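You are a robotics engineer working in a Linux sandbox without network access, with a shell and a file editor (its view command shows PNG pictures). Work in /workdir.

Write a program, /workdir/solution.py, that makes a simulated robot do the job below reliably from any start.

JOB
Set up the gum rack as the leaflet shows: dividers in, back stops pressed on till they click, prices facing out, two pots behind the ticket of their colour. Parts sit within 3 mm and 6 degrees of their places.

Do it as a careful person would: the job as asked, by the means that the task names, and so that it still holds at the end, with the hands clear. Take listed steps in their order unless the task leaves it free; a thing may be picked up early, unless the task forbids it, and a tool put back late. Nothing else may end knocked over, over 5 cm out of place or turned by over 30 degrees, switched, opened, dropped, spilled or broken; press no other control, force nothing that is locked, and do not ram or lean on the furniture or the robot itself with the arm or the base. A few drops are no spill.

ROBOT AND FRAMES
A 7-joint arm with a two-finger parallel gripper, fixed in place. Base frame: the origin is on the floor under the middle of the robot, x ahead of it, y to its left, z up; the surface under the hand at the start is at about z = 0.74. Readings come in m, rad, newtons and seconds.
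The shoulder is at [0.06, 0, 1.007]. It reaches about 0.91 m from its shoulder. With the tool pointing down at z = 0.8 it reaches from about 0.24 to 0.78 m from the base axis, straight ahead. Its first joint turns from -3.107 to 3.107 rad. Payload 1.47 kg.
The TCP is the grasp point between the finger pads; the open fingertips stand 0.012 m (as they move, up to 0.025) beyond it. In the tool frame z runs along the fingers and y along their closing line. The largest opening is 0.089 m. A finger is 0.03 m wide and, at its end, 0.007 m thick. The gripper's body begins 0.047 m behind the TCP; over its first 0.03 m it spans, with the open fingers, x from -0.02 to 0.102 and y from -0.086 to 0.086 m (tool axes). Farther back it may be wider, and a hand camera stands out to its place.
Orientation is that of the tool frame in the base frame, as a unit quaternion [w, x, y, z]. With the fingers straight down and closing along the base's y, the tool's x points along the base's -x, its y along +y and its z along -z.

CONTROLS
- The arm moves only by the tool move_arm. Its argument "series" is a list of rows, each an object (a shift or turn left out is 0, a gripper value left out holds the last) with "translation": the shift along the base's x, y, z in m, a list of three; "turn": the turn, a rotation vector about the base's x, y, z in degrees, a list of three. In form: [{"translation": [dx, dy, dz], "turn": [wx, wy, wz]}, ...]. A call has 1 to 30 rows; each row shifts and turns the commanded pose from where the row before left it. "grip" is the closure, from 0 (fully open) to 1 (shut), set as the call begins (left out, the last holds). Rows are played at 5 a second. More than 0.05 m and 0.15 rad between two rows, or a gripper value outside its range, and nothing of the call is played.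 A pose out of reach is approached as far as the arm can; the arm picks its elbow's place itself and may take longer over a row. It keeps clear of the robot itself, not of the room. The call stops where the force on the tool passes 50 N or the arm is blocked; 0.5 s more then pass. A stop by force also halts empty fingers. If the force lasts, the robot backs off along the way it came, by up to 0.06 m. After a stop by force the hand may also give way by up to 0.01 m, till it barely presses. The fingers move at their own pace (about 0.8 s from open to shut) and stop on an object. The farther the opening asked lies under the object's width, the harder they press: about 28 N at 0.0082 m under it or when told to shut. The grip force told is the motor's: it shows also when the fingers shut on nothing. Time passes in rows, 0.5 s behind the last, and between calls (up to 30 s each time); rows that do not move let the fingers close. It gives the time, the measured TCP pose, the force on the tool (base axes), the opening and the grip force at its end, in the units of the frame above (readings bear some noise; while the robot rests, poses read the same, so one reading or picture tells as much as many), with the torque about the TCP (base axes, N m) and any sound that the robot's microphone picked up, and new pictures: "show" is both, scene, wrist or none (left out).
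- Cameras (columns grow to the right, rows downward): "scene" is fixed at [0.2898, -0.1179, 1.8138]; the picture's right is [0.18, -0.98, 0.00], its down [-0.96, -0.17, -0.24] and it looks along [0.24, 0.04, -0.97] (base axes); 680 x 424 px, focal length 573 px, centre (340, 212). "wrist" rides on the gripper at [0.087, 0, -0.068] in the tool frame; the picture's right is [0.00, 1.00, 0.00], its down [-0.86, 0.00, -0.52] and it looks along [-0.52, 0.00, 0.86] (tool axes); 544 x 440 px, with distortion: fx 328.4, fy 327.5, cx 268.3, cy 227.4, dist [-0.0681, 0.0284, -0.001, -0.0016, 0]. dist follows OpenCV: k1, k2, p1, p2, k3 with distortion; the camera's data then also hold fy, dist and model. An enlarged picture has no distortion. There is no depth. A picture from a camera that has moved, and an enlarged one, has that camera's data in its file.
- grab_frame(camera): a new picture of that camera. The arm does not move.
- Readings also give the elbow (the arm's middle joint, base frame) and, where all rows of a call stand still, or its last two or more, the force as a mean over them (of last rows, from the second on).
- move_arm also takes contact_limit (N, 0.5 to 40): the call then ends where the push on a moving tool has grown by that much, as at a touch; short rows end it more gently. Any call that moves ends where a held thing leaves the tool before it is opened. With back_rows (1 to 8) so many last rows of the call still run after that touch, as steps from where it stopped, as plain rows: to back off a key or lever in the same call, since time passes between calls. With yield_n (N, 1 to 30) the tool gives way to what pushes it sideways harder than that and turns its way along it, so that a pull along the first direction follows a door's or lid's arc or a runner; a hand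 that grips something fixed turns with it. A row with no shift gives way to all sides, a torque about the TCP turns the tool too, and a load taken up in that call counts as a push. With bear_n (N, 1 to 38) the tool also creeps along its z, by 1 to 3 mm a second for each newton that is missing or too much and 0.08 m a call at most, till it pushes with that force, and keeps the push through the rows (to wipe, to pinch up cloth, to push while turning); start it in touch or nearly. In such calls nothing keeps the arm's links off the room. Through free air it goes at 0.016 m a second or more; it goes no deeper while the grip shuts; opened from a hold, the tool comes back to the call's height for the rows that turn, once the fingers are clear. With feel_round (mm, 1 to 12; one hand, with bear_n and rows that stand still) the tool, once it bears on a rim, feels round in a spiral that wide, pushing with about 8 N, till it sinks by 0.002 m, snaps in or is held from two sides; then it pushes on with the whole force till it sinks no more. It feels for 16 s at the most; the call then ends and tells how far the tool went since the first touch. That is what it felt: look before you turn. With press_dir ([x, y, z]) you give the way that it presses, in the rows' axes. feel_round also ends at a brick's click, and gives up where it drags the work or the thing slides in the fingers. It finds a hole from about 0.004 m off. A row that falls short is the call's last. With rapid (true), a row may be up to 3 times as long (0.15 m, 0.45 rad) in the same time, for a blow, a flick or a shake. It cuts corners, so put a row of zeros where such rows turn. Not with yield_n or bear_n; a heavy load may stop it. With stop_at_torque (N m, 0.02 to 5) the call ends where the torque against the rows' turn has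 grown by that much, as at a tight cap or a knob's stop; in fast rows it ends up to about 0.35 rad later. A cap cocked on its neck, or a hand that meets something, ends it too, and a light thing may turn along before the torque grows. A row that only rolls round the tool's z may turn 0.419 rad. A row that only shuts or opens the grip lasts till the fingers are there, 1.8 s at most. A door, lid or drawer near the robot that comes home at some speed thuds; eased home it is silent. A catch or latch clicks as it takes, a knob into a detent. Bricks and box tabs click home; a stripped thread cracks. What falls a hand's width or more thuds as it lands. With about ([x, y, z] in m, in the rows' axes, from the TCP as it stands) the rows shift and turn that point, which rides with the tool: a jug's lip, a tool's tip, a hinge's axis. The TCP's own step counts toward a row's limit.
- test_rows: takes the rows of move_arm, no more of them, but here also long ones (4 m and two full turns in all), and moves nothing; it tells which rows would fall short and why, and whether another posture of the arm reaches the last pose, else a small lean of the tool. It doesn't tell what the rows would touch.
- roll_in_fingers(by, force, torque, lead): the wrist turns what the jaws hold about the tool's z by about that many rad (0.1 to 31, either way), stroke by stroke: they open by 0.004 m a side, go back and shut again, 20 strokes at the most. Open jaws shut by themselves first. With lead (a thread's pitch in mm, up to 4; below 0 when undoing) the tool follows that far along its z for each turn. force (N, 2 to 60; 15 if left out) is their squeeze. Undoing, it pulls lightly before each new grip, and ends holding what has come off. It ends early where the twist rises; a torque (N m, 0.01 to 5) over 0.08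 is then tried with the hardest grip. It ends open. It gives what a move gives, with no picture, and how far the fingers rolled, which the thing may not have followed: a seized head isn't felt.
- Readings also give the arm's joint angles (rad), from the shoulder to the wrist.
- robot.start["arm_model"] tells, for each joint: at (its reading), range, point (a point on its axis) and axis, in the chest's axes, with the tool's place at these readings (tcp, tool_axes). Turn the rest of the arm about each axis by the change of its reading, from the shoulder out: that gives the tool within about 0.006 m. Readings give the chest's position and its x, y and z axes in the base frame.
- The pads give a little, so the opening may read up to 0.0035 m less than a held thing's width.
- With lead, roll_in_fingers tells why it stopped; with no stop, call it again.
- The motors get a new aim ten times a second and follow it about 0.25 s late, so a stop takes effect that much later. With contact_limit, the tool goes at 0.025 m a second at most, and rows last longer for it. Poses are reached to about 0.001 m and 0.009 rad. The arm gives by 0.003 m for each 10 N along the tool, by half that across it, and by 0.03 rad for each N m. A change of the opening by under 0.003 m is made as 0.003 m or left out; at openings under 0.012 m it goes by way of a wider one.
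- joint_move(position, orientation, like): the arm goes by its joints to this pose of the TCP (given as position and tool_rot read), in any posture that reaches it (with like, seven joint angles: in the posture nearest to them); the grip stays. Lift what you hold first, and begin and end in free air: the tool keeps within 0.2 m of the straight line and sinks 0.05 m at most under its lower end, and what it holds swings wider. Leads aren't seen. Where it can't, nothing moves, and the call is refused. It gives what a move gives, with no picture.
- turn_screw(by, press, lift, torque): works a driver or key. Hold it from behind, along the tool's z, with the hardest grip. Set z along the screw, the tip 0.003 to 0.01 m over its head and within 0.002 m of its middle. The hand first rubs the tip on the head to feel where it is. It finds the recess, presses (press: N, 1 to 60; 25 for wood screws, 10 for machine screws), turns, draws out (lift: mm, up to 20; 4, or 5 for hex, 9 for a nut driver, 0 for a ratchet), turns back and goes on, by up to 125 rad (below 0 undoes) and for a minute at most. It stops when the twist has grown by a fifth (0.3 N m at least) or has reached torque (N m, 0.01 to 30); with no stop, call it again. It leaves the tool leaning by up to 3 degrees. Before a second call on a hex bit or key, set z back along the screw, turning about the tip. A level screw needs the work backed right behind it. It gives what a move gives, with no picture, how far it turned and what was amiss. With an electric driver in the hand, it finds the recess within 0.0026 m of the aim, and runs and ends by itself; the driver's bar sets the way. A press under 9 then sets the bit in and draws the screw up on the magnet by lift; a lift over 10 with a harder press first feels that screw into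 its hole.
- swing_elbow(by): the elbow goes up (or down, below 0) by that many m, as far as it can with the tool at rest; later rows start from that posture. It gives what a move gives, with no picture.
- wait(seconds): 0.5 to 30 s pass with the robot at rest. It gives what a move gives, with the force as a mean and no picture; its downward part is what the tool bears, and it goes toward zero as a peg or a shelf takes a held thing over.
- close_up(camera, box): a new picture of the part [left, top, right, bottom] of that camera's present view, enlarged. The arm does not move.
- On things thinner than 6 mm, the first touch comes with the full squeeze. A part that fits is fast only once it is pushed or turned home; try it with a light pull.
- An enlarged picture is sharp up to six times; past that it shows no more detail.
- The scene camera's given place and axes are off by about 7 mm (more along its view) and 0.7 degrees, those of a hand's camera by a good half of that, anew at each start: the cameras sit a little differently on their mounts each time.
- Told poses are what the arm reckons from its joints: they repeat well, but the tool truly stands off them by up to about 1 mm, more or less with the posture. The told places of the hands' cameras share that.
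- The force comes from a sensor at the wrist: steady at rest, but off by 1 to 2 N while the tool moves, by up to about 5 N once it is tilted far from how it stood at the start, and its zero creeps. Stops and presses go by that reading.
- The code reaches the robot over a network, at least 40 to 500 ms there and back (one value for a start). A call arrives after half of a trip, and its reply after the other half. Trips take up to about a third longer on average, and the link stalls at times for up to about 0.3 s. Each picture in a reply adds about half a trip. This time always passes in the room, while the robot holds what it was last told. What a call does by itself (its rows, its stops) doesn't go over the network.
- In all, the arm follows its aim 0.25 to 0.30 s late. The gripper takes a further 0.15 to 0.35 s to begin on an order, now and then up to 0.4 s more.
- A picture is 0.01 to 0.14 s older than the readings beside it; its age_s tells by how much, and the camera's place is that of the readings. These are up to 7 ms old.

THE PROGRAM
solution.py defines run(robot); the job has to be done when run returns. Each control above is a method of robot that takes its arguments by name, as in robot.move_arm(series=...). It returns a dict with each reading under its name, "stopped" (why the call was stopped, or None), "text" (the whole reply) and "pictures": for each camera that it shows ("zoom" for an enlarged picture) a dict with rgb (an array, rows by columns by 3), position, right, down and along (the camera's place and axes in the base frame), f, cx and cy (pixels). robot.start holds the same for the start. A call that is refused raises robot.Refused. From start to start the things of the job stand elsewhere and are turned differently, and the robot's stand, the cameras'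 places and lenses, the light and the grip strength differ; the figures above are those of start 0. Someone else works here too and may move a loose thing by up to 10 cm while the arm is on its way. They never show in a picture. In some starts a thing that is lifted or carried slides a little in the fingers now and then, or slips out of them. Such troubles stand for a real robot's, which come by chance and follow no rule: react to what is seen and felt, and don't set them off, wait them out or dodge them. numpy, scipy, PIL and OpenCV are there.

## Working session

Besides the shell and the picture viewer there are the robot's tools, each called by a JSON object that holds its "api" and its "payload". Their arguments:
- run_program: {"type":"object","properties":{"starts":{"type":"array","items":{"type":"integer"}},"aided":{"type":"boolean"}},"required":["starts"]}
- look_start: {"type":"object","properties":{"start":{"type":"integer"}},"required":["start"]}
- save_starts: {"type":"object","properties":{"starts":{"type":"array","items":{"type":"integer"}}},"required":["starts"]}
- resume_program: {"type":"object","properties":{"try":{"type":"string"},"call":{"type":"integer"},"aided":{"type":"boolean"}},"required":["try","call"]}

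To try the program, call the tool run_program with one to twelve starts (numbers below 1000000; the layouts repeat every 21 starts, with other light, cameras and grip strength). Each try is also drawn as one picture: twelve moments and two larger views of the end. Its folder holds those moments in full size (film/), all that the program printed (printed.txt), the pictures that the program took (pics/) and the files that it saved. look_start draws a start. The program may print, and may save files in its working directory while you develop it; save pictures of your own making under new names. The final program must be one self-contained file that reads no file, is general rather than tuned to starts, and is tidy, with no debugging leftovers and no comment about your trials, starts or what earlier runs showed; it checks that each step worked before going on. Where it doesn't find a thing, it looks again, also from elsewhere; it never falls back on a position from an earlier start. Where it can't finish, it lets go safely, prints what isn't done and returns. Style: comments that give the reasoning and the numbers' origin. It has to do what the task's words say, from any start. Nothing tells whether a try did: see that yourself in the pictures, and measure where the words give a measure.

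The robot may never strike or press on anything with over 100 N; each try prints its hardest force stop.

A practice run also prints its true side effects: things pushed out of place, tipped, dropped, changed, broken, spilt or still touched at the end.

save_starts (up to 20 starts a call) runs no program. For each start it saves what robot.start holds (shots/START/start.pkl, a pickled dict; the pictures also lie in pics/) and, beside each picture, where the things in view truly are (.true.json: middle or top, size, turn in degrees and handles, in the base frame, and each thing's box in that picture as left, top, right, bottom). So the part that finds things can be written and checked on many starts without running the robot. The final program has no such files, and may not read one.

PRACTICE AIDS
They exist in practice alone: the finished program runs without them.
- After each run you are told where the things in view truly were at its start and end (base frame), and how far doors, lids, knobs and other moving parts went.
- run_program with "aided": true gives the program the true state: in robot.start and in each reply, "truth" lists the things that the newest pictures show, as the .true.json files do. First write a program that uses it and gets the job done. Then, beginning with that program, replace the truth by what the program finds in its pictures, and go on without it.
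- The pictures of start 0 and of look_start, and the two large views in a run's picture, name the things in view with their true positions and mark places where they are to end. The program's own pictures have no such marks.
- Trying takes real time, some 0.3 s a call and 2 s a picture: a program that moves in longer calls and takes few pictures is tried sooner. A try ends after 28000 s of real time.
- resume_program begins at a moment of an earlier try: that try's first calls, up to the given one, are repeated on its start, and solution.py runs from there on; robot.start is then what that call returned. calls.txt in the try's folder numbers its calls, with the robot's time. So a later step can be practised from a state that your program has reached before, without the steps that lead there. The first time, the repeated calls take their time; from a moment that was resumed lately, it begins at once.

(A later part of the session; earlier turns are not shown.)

```bash
cd /workdir/dev && wc -l p*.py && cat p3_arm.py
```

```text
   291 p1_shapes.py
   419 p2_vision.py
   288 p3_arm.py
   248 p4_parts.py
   347 p5_scene.py
   712 p6_job.py
     8 picsat.py
  2313 total


# ---------------------------------------------------------------- the arm

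# The arm's aim moves on a grid: millimetres, and 0.009 rad about each base axis.
GRID = np.array([MM, MM, MM, 0.009, 0.009, 0.009])
ROW_SHIFT, ROW_TURN = 0.04, 0.14            # a little under the limits of a row
STILL = np.zeros(6)
FULL_OPENING = 0.089
TOUCH = 5                                   # N; clear of the 2 N that moving adds to the reading
HEADROOM = 0.105                            # the filled rack is 92 mm high
HAND_POINTS = edge_points(finger_shape(0.04) + HAND_BODY, 15 * MM)
HAND_CORNERS = corners_of(finger_shape(0.02) + HAND_BODY)


class Slipped(Trouble):
    """The held part has left the fingers."""


def heading_of(tool):
    return np.arctan2(tool[1, 1], tool[0, 1]) + np.pi / 2


def lean_of(tool):
    return np.pi - tilt_of(tool)


def step_between(start, end):
    """The shift and the turn, in base axes, that take one pose to another."""
    return np.r_[end[:3, 3] - start[:3, 3],
                 Rotation.from_matrix(end[:3, :3] @ start[:3, :3].T).as_rotvec()]


def stepped(start, step):
    return pose(start[:3, 3]) @ twist(step) @ pose(axes=start[:3, :3])


def shortfall(have, want):
    """A cost that grows from 0 to 1 as a margin shrinks from what is wanted to nothing."""
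    return max(0.0, 1 - have / want) ** 2


def easiest(options, strain):
    """Of (cost, option) pairs the least sum of cost and strain, and the option that has it."""
    best, chosen = np.inf, None
    for cost, option in sorted(options, key=lambda pair: pair[0]):
        if cost >= best:
            break
        total = cost + strain(option)
        if total < best:
            best, chosen = total, option
    return best, chosen


class Arm:
    """Moves, pictures, and what the arm can reach without touching the leaflet."""

    def __init__(self, robot):
        self.robot, self.model = robot, robot.start["arm_model"]
        self.sounds = ""
        self.note(robot.start)
        picture = robot.start["pictures"]["wrist"]
        axes = Rotation.from_matrix(np.transpose([picture[k] for k in ("right", "down", "along")]))
        self.mount = inv(self.tool) @ pose(picture["position"], axes.as_matrix())
        self.gain = np.ones(3)
        self.chest = np.array(robot.start["chest position"])
        shoulder, elbow, wrist = (np.array(self.model["point"][i]) for i in (1, 3, 5))
        self.shoulder = self.chest + shoulder
        self.span = norm(elbow - shoulder) + norm(wrist - elbow)
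        self.wrist = np.array(self.model["tool_axes"]) @ (wrist - self.model["tcp"])
        self.level = 0.74               # the table; calibration refines it
        self.headroom = HEADROOM
        self.leaflet = None
        self.load = []                  # the pieces of the held part, in the tool frame
        self.load_width = 0.0

    def note(self, reply):
        self.tool = pose(reply["position"],
                         Rotation.from_quat(np.roll(reply["tool_rot"], -1)).as_matrix())
        self.joints, self.opening = np.array(reply["joint angles"]), reply["gripper_width"]
        self.force, self.stopped = np.array(reply["contact_force"]), reply.get("stopped")
        self.sounds += str(reply.get("heard", ""))
        dbg_reply(self, reply)  #DBG

    def look(self, zoom=1.0, at=None):
        """A picture of the hand camera, enlarged round the point `at`."""
        if zoom == 1:
            reply = self.robot.grab_frame(camera="wrist")
        else:
            wide = self.robot.start["pictures"]["wrist"]
            size = np.array(wide["rgb"].shape[1::-1])
            point = apply(inv(self.tool @ self.mount), at)
            spot = point[:2] / point[2] * wide["f"] + (wide["cx"], wide["cy"])
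            corner = np.clip(spot - size / zoom / 2, 0, size - size / zoom)
            box = np.r_[corner, corner + size / zoom]
            reply = self.robot.close_up(camera="wrist", box=box.tolist())
        picture = reply["pictures"]["wrist" if zoom == 1 else "zoom"]
        dbg_truth(reply)  #DBG
        gain = table_gain(picture["rgb"])
        self.gain = self.gain if gain is None else gain
        return View(picture, self.tool, self.opening, self.mount, self.gain, self.load)

    # ---- reach

    def azimuth(self, place):
        return np.arctan2(place[1] - self.shoulder[1], place[0] - self.shoulder[0])

    def spare_reach(self, tool):
        """The wrist lies behind the TCP, and beside the tool's axis towards the shoulder."""
        x, y, z = apply(inv(tool), self.shoulder)
        return self.span - np.hypot(np.hypot(x, y) - norm(self.wrist[:2]), z - self.wrist[2])

    def outlook(self, azimuth):
        """From here the camera looks straight down on a strip from 0.26 to 0.88 m out."""
        return flat(*self.shoulder[:2], self.level, azimuth) @ hand((0.5, 0, 0.36), 0, 34 * DEG)

    def drawn_in(self, tool, by):
        angle = self.azimuth(tool[:3, 3])
        return flat(-by * np.cos(angle), -by * np.sin(angle)) @ tool

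    def within_reach(self, tool, spare=9 * MM):
        for _ in range(3):
            tool = self.drawn_in(tool, max(0.0, spare - self.spare_reach(tool)))
        return tool

    def links(self, joints):
        """The tool's pose at these joint angles, a point on each joint, and its axis."""
        model, chain, points, axes = self.model, pose(self.chest), [], []
        for point, axis, change in zip(np.array(model["point"]), unit(np.array(model["axis"])),
                                       joints - model["at"]):
            points.append(apply(chain, point))
            axes.append(chain[:3, :3] @ axis)
            chain = chain @ twist([*point, *(axis * change)]) @ pose(-point)
        tool = chain @ pose(model["tcp"], np.transpose(model["tool_axes"]))
        return tool, np.array(points), np.array(axes)

    def posture(self, tool):
        """The joint angles for this pose with the elbow on top; None if there are none."""
        if self.spare_reach(tool) < 6 * MM:
            return None
        azimuth = self.azimuth(tool[:3, 3])
        joints = np.array([azimuth, 0.2, 0, 1.6, 0, 1.3, wrap(azimuth - heading_of(tool))])
        for _ in range(30):
            now, points, axes = self.links(joints)
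            miss = step_between(now, tool)
            if norm(miss) < 2e-3:
                joints[6] = wrap(joints[6])
                return joints
            rates = np.hstack([np.cross(axes, now[:3, 3] - points), axes]).T
            rates[:, 2] = 0
            change = rates.T @ np.linalg.solve(rates @ rates.T + 1e-5 * np.eye(6), miss)
            joints += change / max(1, np.abs(change).max() / 0.4)
        return None

    def clearance(self, tool, load=None, hand=True):
        """How far hand and load stay from the leaflet."""
        if self.leaflet is None:
            return 1.0
        corners = [piece.corners for piece in bodies(self.load if load is None else load)]
        points = np.vstack([HAND_POINTS] * hand + corners)
        return gap(LEAFLET, apply(inv(self.leaflet) @ tool, points))

    def strain(self, tool, load=None):
        """0 for an easy pose, about 1 for each margin that is nearly used up, else infinite."""
        room = self.clearance(tool, load)
        joints = self.posture(tool) if room > 3 * MM else None
        if joints is None:
            return np.inf
        limits = np.array(self.model["range"])
        slack = np.minimum(joints - limits[:, 0], limits[:, 1] - joints)
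        # The wrist is 50 mm thick, and a straight one (sixth joint at 0) turns unsteadily.
        if slack.min() < 0.1 or joints[5] < 0.15 or \
                self.links(joints)[1][5, 2] < self.level + HEADROOM + 0.05:
            return np.inf
        return (shortfall(room, 0.03) + shortfall(self.spare_reach(tool), 0.035)
                + shortfall(slack[6], 0.8) + shortfall(joints[5], 0.5))

    # ---- moves

    def play(self, steps, **options):
        rows = [{"translation": step[:3].tolist(), "turn": (step[3:] / DEG).tolist()}
                for step in steps]
        self.note(self.robot.move_arm(series=rows, **options))
        # A back stop held by its sides may settle 3 mm on to its ribs, but no part more.
        if self.load and ("left the tool" in str(self.stopped)
                          or self.opening < max(2 * MM, self.load_width - 5 * MM)):
            raise Slipped("it slipped out of the fingers")

    def follow(self, path, pace=ROW_SHIFT, **options):
        """Goes straight from pose to pose, `pace` a row. False if the robot stopped it."""
        steps = []
        for start, end in zip([self.tool] + path, path):
            step = step_between(start, end)
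            count = int(max(norm(step[:3]) / pace, norm(step[3:]) / ROW_TURN) + 0.99) or 1
            steps += [step / count] * count
        steps.append(STILL)
        for first in range(0, len(steps), 30):
            self.play(steps[first:first + 30], **options)
            if self.stopped:
                return False
        return True

    def creep(self, goal, pace=5 * MM):
        """Goes to `goal` slowly enough to stop at a touch. False if it did."""
        return self.follow([goal], pace, contact_limit=TOUCH)

    def rub(self, shift, force, pace=2 * MM):
        """Slides the tool along the level part of `shift` while it bears down with this force."""
        count = int(norm(shift[:2]) / pace) + 1
        steps = [np.r_[shift[:2] / count, 0, 0, 0, 0]] * count
        for first in range(0, count, 30):
            self.play(steps[first:first + 30], bear_n=force, press_dir=[0, 0, -1])

    def grip(self, opening):
        self.play([STILL], grip=float(np.clip(1 - opening / FULL_OPENING, 0, 1)))

    def aloft(self, tool):
        """The pose, raised until hand and load clear all that stands on the table."""
        corners = np.vstack([HAND_CORNERS] + [piece.corners for piece in bodies(self.load)])
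        lowest = apply(tool, corners)[:, 2].min()
        return self.within_reach(raised(tool, max(0.0, self.level + self.headroom - lowest)))

    def travel(self, goal):
        """Up and across to above `goal`, turning the way that keeps the last joint in range."""
        start, end = self.aloft(self.tool), self.aloft(goal)
        joints = self.posture(end)
        if joints is None:
            raise Trouble("it is out of reach")
        # The heading is about the azimuth less the last joint's angle.
        turn = self.azimuth(end[:3, 3]) - self.azimuth(start[:3, 3]) - joints[6] + self.joints[6]
        turn += wrap(heading_of(end) - heading_of(start) - turn)
        first, last = (untwist(inv(hand(tool[:3, 3], heading_of(tool))) @ tool)
                       for tool in (start, end))
        count = int(max(norm(step_between(start, end)[:3]) / ROW_SHIFT,
                        (abs(turn) + norm(last - first)) / ROW_TURN)) + 1
        shares = np.arange(1, count) / count
        across = [hand(start[:3, 3] * (1 - t) + end[:3, 3] * t, heading_of(start) + turn * t)
                  @ twist(first * (1 - t) + last * t) for t in shares]
        wanted = min(0.025, self.clearance(start), self.clearance(end)) - MM
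        for bow in np.arange(0, 0.25, 0.03):        # bow the way towards the robot if need be
            path = [self.aloft(self.drawn_in(tool, bow * np.sin(np.pi * t) ** 0.5))
                    for tool, t in zip(across, shares)] + [end]
            if min(map(self.clearance, path)) >= wanted:
                break
        # A pose given twice is a pause, so that the lagging arm does not cut that corner.
        up = [start] * 2 if norm(step_between(self.tool, start)) > 2 * MM else []
        if not self.follow(up + path):
            raise Trouble(f"the arm was {self.stopped}")
        if abs(self.joints[2]) > 0.5:       # the elbow has wandered down to one side
            with contextlib.suppress(self.robot.Refused):
                self.note(self.robot.swing_elbow(by=0.3))
        if (np.abs(step_between(self.tool, end)) > 3 * GRID).any():
            self.follow([end])

    def sit_up(self, tool):
        """Goes to a pose high in the air by the joints, with the elbow on top. In straight
        moves the elbow wanders sideways, and in time the arm would end up twisted."""
        joints = self.posture(tool)
        turn = np.roll(Rotation.from_matrix(tool[:3, :3]).as_quat(), 1)
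        if joints is not None:
            with contextlib.suppress(self.robot.Refused):
                self.note(self.robot.joint_move(position=tool[:3, 3].tolist(),
                                                orientation=turn.tolist(), like=joints.tolist()))

    def go_and_look(self, tool, zoom=1.0, at=None):
        self.travel(tool)
        if abs(self.joints[2]) > 0.2 and not self.load:
            self.sit_up(self.tool)
        return self.look(zoom, at)

    def view(self, target, distance=0.3, sides=(), zoom=1.0):
        """A picture with the point `target` a little above its middle, if possible taken
        well from one of the `sides` (level directions from the target)."""
        ray = self.mount[:3, :3] @ unit(np.array([0, -0.15, 1]))
        ahead = flat(*-(self.mount[:3, 3] + distance * ray))
        options = []
        for turn, lean in itertools.product(np.arange(-150, 151, 15) * DEG,
                                            np.arange(0, 61, 10) * DEG):
            tool = hand(target, self.azimuth(target) + turn, lean) @ ahead
            cost = 0.1 * abs(turn + self.joints[6]) + 0.1 * abs(turn) + lean * (0.5 + abs(turn))
            if len(sides):
                cost += 10 * max(0.0, 0.42 - max(-np.dot(sides, tool[:3, :3] @ ray)))
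            options.append((cost, tool))
        _, tool = easiest(options, lambda tool: self.strain(self.aloft(tool))
                          + 20 * norm(step_between(tool, self.aloft(tool))))
        if tool is None:
            raise Trouble("it cannot be looked at")
        return self.go_and_look(tool, zoom, target)
```

```bash
cd /workdir/dev && cat p6_job.py
```

```text
# ---------------------------------------------------------------- planning a move

MOST_LEAN = 76 * DEG            # beyond this the wrist comes down on the table
PUSHING = Grip(np.eye(4), np.zeros(3), 0.023, 0.025, True)
NUDGING = replace(PUSHING, width=0.0, opening=0.0)
DRAGGING = replace(NUDGING)


@dataclass(eq=False)
class Pick:
    """A grip on a part that stands or lies at a pose."""
    part: np.ndarray
    grip: Grip
    cost: float = 0.0


@functools.cache
def hand_shape(opening):
    return finger_shape(opening) + HAND_BODY


def lean_cost(tool):
    """Upright is best; leaning, the camera had better be on the high side."""
    lean = lean_of(tool)
    return lean + lean ** 2 + 0.2 * (tool[2, 0] < -0.02)


class Planner:
    """Chooses how to grip a part, and where to take it with that grip. `misses` are the tool's
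    poses in earlier attempts that came to nothing."""

    def __init__(self, scene, kind, part, goal, misses=()):
        self.scene, self.arm, self.kind, self.part = scene, scene.arm, kind, part
        self.goal, self.misses, self.bare = goal, misses, []
        self.clutter, self.itself = Clutter(scene.pieces()), Clutter(bodies(kind.shape))
        for name in ("pick_strain", "goal_strain", "onward_strain"):
            setattr(self, name, functools.cache(getattr(self, name)))

    def strain(self, tool, grip, load=None):
        """Like Arm.strain, for gripping or letting go here, with the way in and out."""
        arm, load = self.arm, moved(self.kind.shape, inv(grip.tool)) if load is None else load
        shut, wide = hand_shape(grip.width + 2 * MM), hand_shape(grip.opening)
        if heights(shut, tool)[0] < arm.level + (-1.5 if grip.by_tips else 1) * MM:
            return np.inf
        way = [backed(tool, HOVER * k / 3) for k in range(4)]
        way += [raised(backed(tool), k * 0.025) for k in (1, 2, 3)]
        room = np.inf
        for shape, place in [(shut, tool)] + [(wide, place) for place in way]:
            # The hand is drawn 1.5 mm too large, except at the tips.
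            place = backed(place, 0 if grip.by_tips else -2.5 * MM)
            room = min(room, self.clutter.room(shape, place) + 1.5 * MM)
            if room < 0:
                return np.inf
        return (arm.strain(tool, load) + 0.3 * arm.strain(backed(tool), [])
                + 2 * shortfall(room, 5 * MM))

    def pick_strain(self, pick):
        grip, tool = pick.grip, gripping(pick.part, pick.grip)
        if (self.itself.room(hand_shape(grip.width + 2 * MM), grip.tool) < 0
                or self.itself.room(hand_shape(grip.opening), inv(pick.part) @ tool) < 0):
            return np.inf
        return self.strain(tool, grip) + 2 * self.tried(tool)

    def goal_strain(self, goal, grip):
        tool = self.scene.pose_of(goal) @ grip.tool
        if not goal.is_wall():
            return self.strain(tool, grip)
        if abs(grip.tool[2, 1]) < 0.9:      # one finger has to be at the part's foot
            return np.inf
        shift = PUSH_IN * self.scene.seat(goal)[:3, 1]
        grip = replace(grip, opening=grip.width + 10 * MM)
        return max(self.strain(tool, grip), self.strain(pose(shift) @ tool, grip, []))

    def tried(self, tool):
        return sum(apart(tool, miss) < 0.015 and norm(step_between(tool, miss)[3:]) < 20 * DEG
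                   for miss in self.misses)

    def picks(self, part, grips):
        """Those of the grips that come from above, with the jaws not too far from level."""
        found, tools = [], np.array([grip.tool for grip in grips])
        for twin in self.kind.twins:
            for grip, tool in zip(grips, part @ twin @ tools):
                most_slope = np.sin(SLIGHT) if grip.roll else 0.75
                if -tool[2, 2] > np.cos(MOST_LEAN) and abs(tool[2, 1]) < most_slope:
                    turn = wrap(heading_of(tool) - self.arm.azimuth(tool[:3, 3]))
                    cost = grip.cost + lean_cost(tool) * (1 + 3 * grip.by_tips) + 0.05 * abs(turn)
                    found.append(Pick(part @ twin, grip, cost))
        return found

    def straight_in(self, part):
        """(cost, pick): the easiest pick with which the part can go to its goal, or None."""
        def strain(pick):
            there = self.goal_strain(self.goal, pick.grip)
            return there if there == np.inf else there + self.pick_strain(pick)

        picks = self.picks(part, [grip for grip in self.kind.grips if grip.seats])
        return easiest([(pick.cost + lean_cost(pick.grip.tool), pick) for pick in picks], strain)

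    def way_up(self, part):
        """(tool, shift, grip) for pushing the foot of a flat part that leans on something
        towards that prop, until it is steep enough to be gripped by its faces; or None."""
        along, _, up = part[:3, :3].T
        if not is_flat(self.kind) or abs(along[2]) > 0.1 or not 0.35 < up[2] < 0.95:
            return None
        foot = flat(*part[:2, 3], heights(self.kind.shape, part)[0], np.arctan2(-up[0], up[1]))
        x, y, z = apply(inv(foot), self.clutter.points).T
        ahead = (np.abs(x) < 0.02) & (y > 0) & (y < 0.05) & (z > 3 * MM) & (z < 0.04)
        free = np.where(ahead, y - z / np.tan(STEEP * DEG) - 2 * MM, np.inf)
        if free.min() == np.inf or z[free.argmin()] < 0.018:    # over a low prop it would tip
            return None
        facing = np.eye(4) if along @ foot[:3, 0] > 0 else HALF_TURN
        steep = foot @ flat(0, free.min()) @ tipped(x=STEEP - 90) @ facing
        # The fingers, 30 mm wide, start on the ground 8 mm short of the part.
        start = (0, -0.025, finger_reach(PUSHING.opening) + MM)
        shift = (free.min() + 8 * MM) * foot[:3, 1]
        cost, tool = easiest(
            [(0, foot @ hand(start, side * np.pi / 2)) for side in (-1, 1)],
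            lambda tool: np.inf if self.tried(tool) else
            max(self.strain(tool, PUSHING, []), self.strain(pose(shift) @ tool, PUSHING, [])))
        cost += 0 if tool is None else self.straight_in(steep)[0]
        return (tool, shift, PUSHING) if cost < np.inf else None

    def rests(self):
        """(cost, goals) for each attitude in which the part may be set down and gripped anew.
        Upright is best; the last resort is to lay it on open ground as it lies."""
        kind = self.kind
        size = norm(corners_of(kind.shape) - middle_of(kind.shape), axis=1).max()
        self.bare = self.scene.bare_spots(self.part[:3, 3], size + 0.012)
        turns = [(0, np.eye(4)), (12, pose(axes=settled(kind.shape, self.part)[:3, :3]))]
        walls = []
        if is_flat(kind):
            # One that lies is leant on something. One that is the wrong way up is let fall on
            # its back, so that a ticket shows its label.
            walls = [(1, [goal for holder in (DIVIDERS, PRICES, THE_DECK)
                          for goal in leaning_places(holder, turn)])
                     for turn in (np.eye(4), HALF_TURN)]
            turns += [(6, tipped(x=-25) @ tipped(y=angle))
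                      for angle in ((90, 180, 270) if is_ticket(kind) else [180])]
        else:
            # Let go from such a tilt, half of what topples them, they rock back on to their feet.
            tilt = 10 if is_pot(kind) else 20
            turns += [(0.6, tipped(x, y)) for way in (-tilt, tilt) for x, y in ((way, 0), (0, way))]
        return walls + [(cost, [Goal(None, spot @ tipped(z=yaw), resting(kind.shape, turn))
                                for spot in self.bare for yaw in range(0, 360, 30)])
                        for cost, turn in turns if self.bare]

    def best_goal(self, grip, goals):
        """(cost, goal): the best of these places to leave the part with this grip."""
        options = []
        for goal in goals:
            place = self.scene.pose_of(goal)
            out, top = place[:2, 3] - self.arm.shoulder[:2], place[:2, 2] * (not goal.is_wall())
            if apart(place, self.part) > 0.015 or np.abs(place - self.part)[:3, 2].max() > 0.3:
                # The next grip will come from the part's top, which had better face the robot.
                options.append((0.5 * apart(place, self.part) + 0.8 * (top @ unit(out) + norm(top)),
                                goal))

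        def strain(goal):
            onward = self.onward_strain(goal)
            return onward if onward == np.inf else onward + self.goal_strain(goal, grip)

        return easiest(options, strain)

    def onward_strain(self, goal):
        """The strain of getting hold of the part again there."""
        seat = self.scene.seat(goal)
        if not goal.is_wall():
            return min(2.0, max(self.arm.strain(seat @ hand((0, 0, 0.05), heading), [])
                                for heading in (0, np.pi)))
        if self.clutter.room(self.kind.shape, raised(seat @ goal.rest, 2 * MM)) < 1.5 * MM:
            return np.inf
        steep = flat(0, -7 * MM) @ tipped(x=STEEP - ASLANT) @ pose(axes=goal.rest[:3, :3])
        return self.straight_in(seat @ steep)[0]

    def by_way_of_rest(self, held=None):
        """(pick, goal) for setting the part down in a better way; `held` if it is in hand."""
        rests = self.rests()
        best_goal = functools.cache(lambda grip, rest: self.best_goal(grip, rests[rest][1]))
        options = [(pick.cost + cost + lean_cost(goals[0].rest @ pick.grip.tool), (pick, rest))
                   for pick in ([held] if held else self.picks(self.part, self.kind.grips))
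                   for rest, (cost, goals) in enumerate(rests)
                   if lean_of(goals[0].rest @ pick.grip.tool) < MOST_LEAN]

        def strain(option):
            pick, rest = option
            first = 0.0 if held else self.pick_strain(pick)
            return first if first == np.inf else first + best_goal(pick.grip, rest)[0]

        cost, option = easiest(options, strain)
        log("  by rest", cost, len(options), option and option[1])  #DBG
        return (option[0], best_goal(option[0].grip, option[1])[1]) if option else (None, None)

    def touching(self, tool):
        """The pose, lowered until the shut fingers meet the part."""
        while (self.itself.room(hand_shape(0.0), inv(self.part) @ tool) > MM
               and tool[2, 3] > self.arm.level):
            tool = raised(tool, -MM)
        return tool

    def slides(self, angles):
        """(cost, shift) for each free way, in these directions, to more open ground."""
        shape, found = self.kind.shape, []
        for angle, length in itertools.product(angles, (0.02, 0.04, 0.08, 0.12)):
            shift = length * np.array([np.cos(angle), np.sin(angle), 0])
            rooms = [min(self.clutter.room(shape, place, 0.03),
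                         self.arm.clearance(place, shape, hand=False))
                     for place in (pose(shift * t) @ self.part for t in np.linspace(0, 1, 13))]
            if min(rooms) > min(rooms[0], 3 * MM) - MM:
                end = pose(apply(self.part, middle_of(shape)) + shift)
                onward = min((apart(end, spot) for spot in self.bare), default=1)
                tight = np.mean([shortfall(room, 0.01) for room in rooms])
                found.append((2 * shortfall(rooms[-1], 0.03) + 2 * tight + 6 * onward, shift))
        return found

    def way_out(self, earlier):
        """(tool, shift, grip) for shifting a part that is hemmed in or too far off, or None.
        One that lies on the table is best dragged. One that leans is wedged by that, and wood
        holds better than the fingertips. The grips used `earlier` give way to the other."""
        arm, shape, part = self.arm, self.kind.shape, self.part
        middle, (low, top) = apply(part, middle_of(shape)), heights(shape, part)
        sticks = is_flat(self.kind) and (abs(part[2, 1]) < 0.95 or low > arm.level + 0.018)
        lengthwise = self.slides([np.arctan2(y, x) + turn for x, y, z in part[:3, :3].T
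                                  for turn in (0, np.pi) if abs(z) < 0.7])
        any_way, options = lengthwise + self.slides(ALL_ROUND), []
        for along, turn, lean in itertools.product((0, -50, 50) if self.kind is A_DIVIDER else [0],
                                                   range(-90, 91, 15), range(0, 46, 15)):
            spot = middle + along * MM * part[:3, 0]
            tool = hand((*spot[:2], top), arm.azimuth(spot) + turn * DEG, lean * DEG)
            tool = self.touching(backed(tool, finger_reach(0) + 0.02))
            # Pressed high up, a part that leans would tip over its prop.
            high = apply(tool, (0, 0, finger_reach(0)))[2] - spot[2]
            cost = (lean + 0.1 * abs(turn)) * DEG + 5 * MM * abs(along) + 100 * high + 2 * sticks
            options += [(cost + more, (tool, shift, DRAGGING)) for more, shift in any_way]
        for (cost, shift), tips, turn in itertools.product(
                lengthwise, np.arange(low + MM, top - 2 * MM, 6 * MM), range(4)):
            # The fingers, up to 30 mm across, come down 7 mm or more behind the part.
            behind = ((middle - apply(part, corners_of(shape))) @ unit(shift)).max() + 22 * MM
            tool = hand((*(middle - behind * unit(shift))[:2], tips + finger_reach(0)),
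                        np.arctan2(shift[1], shift[0]) + turn * np.pi / 2)
            options.append((cost + 30 * (tips - low) + 2 * (not sticks),
                            (tool, shift + 11 * MM * unit(shift), NUDGING)))

        def strain(option):
            tool, shift, grip = option
            worst = 0.0
            for share in np.linspace(1, 0, int(norm(shift) / 0.015) + 2):
                if worst < np.inf:
                    worst = max(worst, self.strain(pose(shift * share) @ tool, grip, []))
            return worst + 2 * self.tried(tool)

        return easiest([(cost + 1.5 * earlier.count(option[2]), option)
                        for cost, option in options], strain)[1]


# ---------------------------------------------------------------- the job

class Job:
    """Takes the parts and puts them in, one by one."""

    def __init__(self, robot):
        self.arm = Arm(robot)
        self.scene = Scene(self.arm)
        self.kind = None            # of the part that is being worked on
        self.goal = None            # its place in the rack
        self.misses = []            # the tool's poses in attempts since it was last in hand
        self.shoves = []            # the grips with which it has been shifted
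        self.traces = []            # goals at which it may be, the likeliest first
        self.last = None            # its last known pose, once it has been handled
        self.grip = None            # while it is held
        self.held = None            # its pose in the tool frame, as last measured ...
        self.anchor = None          # ... and as the pads hold it, by all that is known

    def hold(self, held):
        self.held, self.arm.load = held, moved(self.kind.shape, held)

    # ---- taking a part

    def approach(self, tool):
        if not self.arm.creep(tool):
< truncated lines 282-412 >
...greement < 0.55:
            arm.play([STILL])       # the opening tells whether it is still there
            return None
        self.hold(inv(arm.tool) @ part)
        for view in views:
            view.in_hand += arm.load
        return views

    def carry(self, goal):
        """Carries the part high over its goal, following the holder if that has been moved."""
        for _ in range(4):
            planned = self.over(goal, 0)
            self.arm.travel(planned)
            views = self.see_held(goal)
            if norm(step_between(planned, self.over(goal, 0))[3:]) > 12 * DEG:
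                raise Trouble(f"the {self.kind.name} has tipped in the fingers")
            if goal.fit is None:
                return
            if views is None:
                raise Trouble(f"the {self.kind.name} cannot be made out in the fingers")
            if not self.scene.see(goal.holder, views[:1]):
                log("DECK MOVED?")  #DBG
                self.scene.visit(goal.holder)
            elif apart(planned, self.over(goal, 0)) < 8 * MM:
                return
        raise Trouble(f"the {goal.holder.name} cannot be made out under the hand")

    def line_up(self, goal, seat):
        """Steps the arm on its grid until the part's marks are over their places. Tilting
        by one step moves the part's foot by about half a millimetre, which fills the gaps."""
        arm, play = self.arm, np.array(goal.fit.play) * MM
        marks = np.array(goal.fit.marks) * MM
        marks = np.vstack([marks, marks + (0, 0, 12 * MM)])
        near = np.insert(list(itertools.product((-1, 0, 1), repeat=5)), 2, 0, axis=1)
        for _ in range(8):
            exact = step_between(arm.tool, seat @ goal.rest @ inv(self.held)) * (1, 1, 0, 1, 1, 1)
            steps = np.vstack([STILL, (np.round(exact / GRID) + near) * GRID])
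            points = apply(self.foot(goal), marks)
            levers = points - arm.tool[:3, 3]
            after = points + steps[:, None, :3] + np.cross(steps[:, None, 3:], levers)
            miss = np.abs(apply(inv(seat), after) - marks)[..., :2] / play
            costs = miss.max(axis=(1, 2)) + 5 * norm(steps[:, 3:] - exact[3:], axis=1)
            log("  line", costs[0], costs.min(), steps[costs.argmin()] / GRID)  #DBG
            if costs[0] < max(0.45, costs.min() + 0.1):
                return
            arm.follow([stepped(arm.tool, steps[costs.argmin()])])

    def lower(self, goal, depth):
        """Lowers the part until it touches, slowly where a touch is to be expected."""
        for height, pace in ((depth - 3 * MM, 1.5 * MM), (4 * MM, 4 * MM), (-8 * MM, 1.5 * MM)):
            if not self.arm.creep(raised(self.arm.tool, height - self.height(goal)), pace):
                break
        log("  down", self.height(goal) * 1e3, self.arm.stopped, untwist(inv(self.scene.seat(goal)) @ self.foot(goal)) * 1e3)  #DBG

    def press(self):
        """Presses a back stop on, no harder than it takes to make it click. The arm gives
        outwards by a third of what it gives upwards, so for a straight push it aims inwards."""
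        arm = self.arm
        way = unit(arm.drawn_in(pose((*arm.tool[:2, 3], -1)), 0.3)[:3, 3] - (*arm.tool[:2, 3], 0))
        for force in (12, 20, 28, 34, 38, 38):
            arm.play([STILL] * 5, bear_n=force, press_dir=way.tolist())
            log("  pressed", self.height(self.goal) * 1e3, force, arm.sounds)  #DBG
            if self.clicked():
                return

    def clicked(self):
        return self.kind is A_STOP and "snap" in self.arm.sounds

    def insert(self, goal):
        """Puts the part into the deck. Where it catches it is measured afresh, and then felt in."""
        arm, depth = self.arm, goal.fit.depth * MM
        for attempt, aside in enumerate(np.array([0, 0, 0.9, -0.9, 0]) * MM):
            self.carry(goal)
            free = arm.creep(self.over(goal, depth + 4 * MM))
            views = self.see_held(goal)
            if (free and views and self.scene.see(goal.holder, views, 0.4)
                    and self.height(goal) > depth + 2 * MM):
                self.line_up(goal, self.scene.seat(goal) @ flat(0, aside))
                self.lower(goal, depth)
                caught = self.height(goal) - depth
                if caught > -4 * MM and not is_pot(self.kind):
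                    if caught < 6 * MM:     # it stands on the rim, which tells how deep it is held
                        self.anchor = inv(arm.tool) @ raised(arm.tool @ self.held, -caught)
                        self.hold(self.anchor)
                    if attempt:
                        arm.play([STILL] * 5, bear_n=8, feel_round=3, press_dir=[0, 0, -1])
                        log("  felt", self.height(goal) * 1e3, arm.stopped, untwist(inv(self.scene.seat(goal)) @ self.foot(goal)) * 1e3)  #DBG
                if self.kind is A_STOP:
                    if self.height(goal) < depth - 2 * MM:
                        self.press()
                elif self.height(goal) < 8 * MM:
                    return
            if self.clicked():
                return
            self.lift()
        raise Trouble(f"the {self.kind.name} does not go in")

    def put(self, goal):
        arm = self.arm
        log("put", goal.holder and goal.holder.name, self.scene.pose_of(goal), "lean", lean_of(self.over(goal, 0)) / DEG)  #DBG
        self.traces = [goal] + self.traces[-1:]
        if goal.fit is None:
            self.carry(goal)
            if arm.creep(self.over(goal, 0.02)):
                self.see_held(goal)
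                self.lower(goal, 0.012)
            dbg_shot(arm, "rest")  #DBG
        else:
            self.insert(goal)
        self.traces, self.last = [goal], arm.tool @ self.held
        arm.headroom = max(HEADROOM, heights(self.kind.shape, self.last)[1] - arm.level + 0.012)
        if goal.is_wall():
            self.stand_up(goal)
        else:
            self.let_go()

    def stand_up(self, goal):
        """Drops the flat part against its wall, and pushes its foot in with the lower finger."""
        arm, inwards = self.arm, self.scene.seat(goal)[:3, 1]
        end = pose(PUSH_IN * inwards) @ self.over(goal, 0)
        self.grip, arm.load = None, []
        arm.grip(arm.opening + 10 * MM)
        dbg_shot(arm, "dropped")  #DBG
        arm.rub(step_between(arm.tool, end), 3)     # off the table it would ride over the foot
        dbg_shot(arm, "stood")  #DBG
        self.let_go(arm.opening)

    def shove(self, part, tool, shift, grip):
        """Moves a part without gripping it: pushes it along the ground, or drags it with the
        shut fingertips pressed lightly on it."""
        arm = self.arm
        log("DRAG" if grip is DRAGGING else "PUSH" if grip is PUSHING else "PUSH-NUDGE", self.kind.name, tool, shift * 1e3)  #DBG
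        arm.grip(grip.opening)
        arm.travel(tool)
        self.misses.append(tool)
        self.shoves.append(grip)
        self.approach(raised(tool, 0.012))
        self.traces, self.last = [], pose(shift) @ part
        touched = not arm.creep(raised(tool, -(15 if grip is DRAGGING else 2) * MM), 1.5 * MM)
        if grip is not DRAGGING:
            arm.follow([raised(arm.tool, 2 * MM * touched)])
            arm.creep(pose(shift) @ raised(tool, arm.tool[2, 3] - tool[2, 3]), 2 * MM)
            dbg_shot(arm, "push")  #DBG
            arm.follow([pose(-5 * MM * unit(shift)) @ arm.tool], 2 * MM)
        elif touched:
            # A part that leans sinks as it slides off its prop, so the start is slow.
            first = unit(shift) * 20 * MM
            arm.rub(first, 5, 0.7 * MM)
            arm.rub(shift - first, 4)
            dbg_shot(arm, "drag")  #DBG
        arm.follow([raised(arm.tool, 0.01)], 3 * MM)
        arm.follow([arm.aloft(arm.tool)])
        arm.grip(FULL_OPENING)

    def set_aside(self):
        """Frees the hand by setting the held part down at a safe place."""
        part, grip = self.arm.tool @ self.held, replace(self.grip, tool=inv(self.held))
        _, goal = Planner(self.scene, self.kind, part, self.goal).by_way_of_rest(Pick(part, grip))
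        if goal is None:
            raise Trouble(f"there is no place to set the {self.kind.name} down")
        self.put(goal)

    def note_slip(self):
        """A part that falls at a place where it was meant to be may well have landed there.
        It may also stand higher than anything else, up to a divider's length."""
        self.last = self.arm.tool @ self.held
        log("TROUBLE SLIP", self.kind.name, self.last, self.arm.sounds)  #DBG
        print("slip", self.kind.name, self.last[:3, 3].round(3), self.arm.sounds)  #DBG
        self.traces = [goal for goal in self.traces
                       if apart(self.scene.pose_of(goal), self.last) < 0.03]
        self.arm.headroom = 0.18
        self.let_go()

    # ---- a step

    def find(self):
        """The pose of the part that is being worked on, or else of a fresh one."""
        scene, kind, part = self.scene, self.kind, None
        if self.last is None:
            with contextlib.suppress(Trouble):
                goal = scene.locate(kind)
                part = scene.pose_of(goal)
                scene.forget(kind, part)
                part = scene.confirm(kind, goal) if is_ticket(kind) else part
        for goal in self.traces:
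            if part is None and tilt_of(scene.pose_of(goal)) < SLIGHT:
                part = scene.confirm(kind, goal)
        if part is None:
            part = scene.hunt(kind, None if self.last is None else self.last[:3, 3])
            log("FOUND", kind.name, part)  #DBG
            dbg_cmp(kind, part)  #DBG
            self.traces, self.last = [], part
        scene.forget(kind, part)
        self.arm.headroom = max(HEADROOM, heights(kind.shape, part)[1] - self.arm.level + 0.012)
        return part

    def is_seated(self, part, goal):
        """The job allows 3 mm, of which 0.6 are left for the error of measuring, and 6 degrees,
        which a part with its marks in place cannot exceed: the slots let it lean by 5."""
        marks = np.array(goal.fit.marks) * MM
        places = apply(self.scene.seat(goal), marks)
        miss = min(norm(apply(part @ twin, marks) - places, axis=1).max()
                   for twin in self.kind.twins)
        log("  seated?", miss * 1e3, tilt_of(part) / DEG)  #DBG
        return miss < 2.4 * MM and tilt_of(part) < SLIGHT

    def advance(self, part):
        """Puts the part in, or else does what brings that nearer."""
        part = dbg_fake(self, part)  #DBG
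        planner = Planner(self.scene, self.kind, part, self.goal, self.misses)
        pick, target = planner.straight_in(part)[1], self.goal
        if pick is None:
            if push := planner.way_up(part):
                return self.shove(part, *push)
            pick, target = planner.by_way_of_rest()
        # After three attempts in vain, a fallen part is shifted for a fresh start. One that
        # stands about in its place is not, since it would take the deck along.
        middle = middle_of(self.kind.shape)
        astray = norm(apply(part, middle) - apply(self.scene.pose_of(self.goal), middle)) > 6 * MM
        if astray and (pick is None or self.last is not None and len(self.misses) % 4 == 3):
            if push := planner.way_out(self.shoves):
                return self.shove(part, *push)
        if pick is None:
            raise Trouble(f"there is no way to move the {self.kind.name}")
        if target.is_wall():
            self.scene.visit(target.holder)
        self.take(pick)
        dbg_drop(self, self.goal)  #DBG
        self.put(target)

    def fit_part(self, kind, goal, check=False):
        """Works on one part until it is seen in its place. With `check` it should be there."""
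        arm, scene, reason = self.arm, self.scene, "it does not stay in its place"
        self.kind, self.goal, self.traces, self.last = kind, goal, [], None
        self.misses, self.shoves, arm.sounds = [], [], ""
        if check:
            self.traces, self.last = [goal], scene.pose_of(goal)
            scene.forget(kind, self.last)
        for _ in range(20):
            try:
                if self.grip and self.clicked():
                    self.let_go()
                if self.grip:
                    self.set_aside()
                part = scene.pose_of(goal) if self.clicked() else self.find()
                if self.clicked() if kind is A_STOP else self.is_seated(part, goal):
                    scene.inside[THE_DECK].append((kind.shape, inv(scene.frame(THE_DECK)) @ part))
                    log("DONE", kind.name, untwist(inv(self.scene.seat(goal)) @ part) * 1e3)  #DBG
                    dbg_seat(kind, goal.seat)  #DBG
                    return
                self.advance(part)
            except Slipped:
                self.note_slip()
            except (Trouble, arm.robot.Refused) as trouble:
                log("TROUBLE", trouble)  #DBG
                reason = trouble
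        raise Trouble(reason)

    def get_ready(self):
        """Calibrates the camera, finds everything, and returns the leaflet's steps."""
        arm, scene = self.arm, self.scene
        arm.sit_up(arm.outlook(arm.azimuth(arm.tool[:3, 3])))
        fingers = scene.see_fingers()
        if FAKE: scene.read_leaflet(scene.survey()[:0] + [fingers][:0] + [arm.look()]); scene.calibrate(fingers)  #DBG
        lanes = scene.read_leaflet(scene.survey())
        if not any(scene.calibrate(fingers) for _ in range(3)):
            raise Trouble("the camera cannot be calibrated on the deck")
        return steps_for(lanes)

    def give_up(self):
        """Leaves the hand empty and clear of everything."""
        arm = self.arm
        for _ in range(2):
            with contextlib.suppress(Trouble, arm.robot.Refused):
                if self.grip:
                    self.set_aside()
        if self.grip:       # then it is lowered where it is, until it touches
            lowest = heights(self.kind.shape, arm.tool @ self.held)[0]
            with contextlib.suppress(Slipped):
                arm.creep(raised(arm.tool, arm.level - lowest))
            self.let_go()
        arm.follow([arm.aloft(arm.tool)])


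def run(robot):
    dbg_start(robot)  #DBG
    job, to_do = Job(robot), None
    try:
        steps = job.get_ready()
        steps = dbg_steps(steps)  #DBG
        # What merely stands in the deck can be nudged by later parts, so it is checked again.
        to_do = [(kind, goal, False) for kind, goal in steps]
        to_do += [(kind, goal, True) for kind, goal in steps if is_ticket(kind) or is_pot(kind)]
        while to_do:
            job.fit_part(*to_do[0])
            del to_do[0]
        print("The rack is set up.")
    except (Trouble, robot.Refused) as trouble:
        job.give_up()
        names = [kind.name for kind, _, check in to_do or () if check == to_do[0][2]]
        print(f"Not done: {', '.join(names) or 'the whole rack'} ({trouble}).")
```

```bash
cd /workdir/dev && sed -n 278,420p p6_job.py
```

```text
    # ---- taking a part

    def approach(self, tool):
        if not self.arm.creep(tool):
            self.arm.follow([backed(self.arm.tool, 0.02)])
            raise Trouble("the hand met something on its way down")

    def take(self, pick):
        arm, kind, grip = self.arm, self.kind, pick.grip
        log("take", kind.name, pick.part, "grip", grip.tool, grip.width * 1e3, grip.roll / DEG, "lean", lean_of(pick.part @ grip.tool) / DEG)  #DBG
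        arm.grip(grip.opening)
        hover = backed(gripping(pick.part, grip))
        arm.travel(hover)
        self.misses.append(gripping(pick.part, grip))
        self.approach(hover)
        foot = (*apply(pick.part, grip.pinch)[:2], heights(kind.shape, pick.part)[0])
        rocks = is_flat(kind) and abs(pick.part[2, 1]) < 0.2
        spread = (2 * MM, 2 * MM, 0.4 * MM, 0.03 if rocks else 0.002, 0.002, 0.05)
        part, agreement = measure([arm.look()], kind.shape, pick.part, spread, 4 * MM,
                                  self.scene.pieces(), hand(foot, heading_of(hover)),
                                  printed=is_ticket(kind) and grip.by_tips)
        log("  hover", part, untwist(inv(pick.part) @ part) * 1e3, agreement)  #DBG
        dbg_cmp(kind, part)  #DBG
        if agreement < 0.55:
            raise Trouble(f"the {kind.name} is not where it was")
        goal = gripping(part, grip)
        arm.follow([backed(goal)])
        if not grip.by_tips:
            self.approach(goal)
        elif not arm.creep(goal, 3 * MM):       # the ground may be felt a little early
            goal = raised(goal, np.clip(arm.tool[2, 3] + MM - goal[2, 3], 0, 3 * MM))
        if np.abs(step_between(arm.tool, goal) / GRID).max() > 0.7:
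            arm.creep(goal)
        log("  at grasp", step_between(arm.tool, goal) * 1e3, arm.joints)  #DBG
        if np.abs(step_between(arm.tool, goal) / GRID).max() > 3:
            raise Trouble(f"the hand does not get to the {kind.name}")
        self.traces, self.last = [Goal(None, flat(*foot), pose(-np.array(foot)) @ part)], part
        # The tips move outwards as they close, so near the ground they close no more than needed.
        arm.grip(grip.width - 10 * MM if grip.by_tips else 0)
        log("  gripped", arm.opening * 1e3)  #DBG
        if not -4 * MM < arm.opening - grip.width < 2.5 * MM or arm.opening < 2 * MM:
            self.let_go(grip.opening)
            raise Trouble(f"the fingers did not close on the {kind.name}")
        # The pads centre the part and turn it flat; along them it stays as it stood.
        pads = pose(apply(inv(grip.tool), grip.pinch))
        off = untwist(inv(pads) @ inv(arm.tool) @ part @ grip.tool @ pads)
        self.grip, arm.load_width = grip, grip.width
        self.anchor = pads @ twist(off * (1, 0, 1, 0, 1, 0)) @ inv(pads) @ inv(grip.tool)
        self.hold(self.anchor)
        self.lift()
        arm.headroom, self.misses = HEADROOM, []

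    def lift(self):
        """Draws the part out gently, lest the deck or a stand come up with it. A touch is
        also reported where a push ends, so only a pull counts."""
        arm = self.arm
        goal = arm.within_reach(raised(arm.tool, 0.02), 2 * MM)
        for _ in range(4):
            free = arm.creep(goal)
            log("  lifted", arm.opening * 1e3, arm.stopped, arm.force)  #DBG
            if free:
                return
            if arm.force[2] < -TOUCH:
                break
        self.let_go()
        raise Trouble(f"the {self.kind.name} is stuck")

    def let_go(self, opening=None):
        arm = self.arm
        self.grip, arm.load = None, []
        arm.grip(arm.opening + WIDER * MM if opening is None else opening)
        arm.follow([backed(arm.tool)], 0.012)
        arm.follow([arm.aloft(arm.tool)])
        arm.grip(FULL_OPENING)

    # ---- putting it in

    def foot(self, goal):
        """The frame at the held part's foot, which is to meet the goal's seat."""
        return self.arm.tool @ self.held @ inv(goal.rest)

    def height(self, goal):
        return self.foot(goal)[2, 3] - self.scene.seat(goal)[2, 3]

    def over(self, goal, height):
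        """The tool's pose with the part this high over its goal."""
        return raised(self.scene.pose_of(goal), height) @ inv(self.held)

    def held_pose(self, views):
        """(pose, agreement) of the part in the fingers. The pads hold it centred and flat, but
        it can slide and tip between them. One camera hardly tells depth, so the depth that
        is known is kept until the picture speaks against it."""
        kind, tool, covers = self.kind, self.arm.tool, self.scene.pieces()
        start = tool @ self.anchor
        about = pose(apply(start, self.grip.pinch), hand((0, 0, 0), heading_of(tool))[:3, :3])

        def fitted(guess, spread=(MM, 0.3 * MM, 0.4 * MM, 0.002, 0.006, 0.005), slack=2 * MM):
            return measure(views, kind.shape, guess, spread, slack, covers, about,
                           swell=0.15 * MM * is_flat(kind))

        part, agreement = fitted(start)
        shift = untwist(inv(about) @ part @ inv(start) @ about)
        log("  held", shift * 1e3, agreement)  #DBG
        in_place = (np.abs(shift[::2]) < (1.5 * MM, 1.5 * MM, 0.025)).all()
        if in_place and agreement > 0.85:
            return part, agreement
        # Things slide down rather than sideways, and slide or tip a little rather than far.
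        best = agreement + 0.06 if in_place else 0.0
        changes = [(slide, 0) for slide in (0, 4, 8, 12, 16)]
        changes += [(4, side * tip) for tip in range(6, 91, 6) for side in (-1, 1)]
        for slide, tip in changes:
            if tip and best > 0.75:
                break
            guess = about @ flat(0, 0, slide * MM) @ tipped(y=tip) @ inv(about) @ start
            slid, _ = fitted(guess, (MM, FIXED, 5 * MM, FIXED, 0.04, FIXED), (4 if tip else 3) * MM)
            other, its_agreement = fitted(slid)
            if its_agreement > max(best, 0.7 if tip else 0.55):
                best, self.anchor = its_agreement + 0.02, inv(tool) @ slid
                part, agreement = other, its_agreement
                log("  SLID", untwist(inv(about) @ part @ inv(start) @ about) * 1e3, agreement)  #DBG
        return part, agreement

    def see_held(self, goal):
        """Measures the part in the fingers. Returns the views, or None if it is not made out."""
        arm = self.arm
        if self.grip.by_tips:       # held like that, it cannot slide without falling
            return None
        aim = apply(self.foot(goal), (0, 0, 0.02)) + 0.025 * arm.tool[:3, 0]
        views = [arm.look(), arm.look(3, aim)]
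        for view in views:
            view.in_hand = finger_shape(arm.opening)
        dbg_dump(self.kind, views, self.anchor, arm, self.scene, self.grip)  #DBG
        part, agreement = self.held_pose(views)
        dbg_cmp(self.kind, part)  #DBG
        if agreement < 0.55:
            arm.play([STILL])       # the opening tells whether it is still there
            return None
        self.hold(inv(arm.tool) @ part)
        for view in views:
            view.in_hand += arm.load
        return views

    def carry(self, goal):
```

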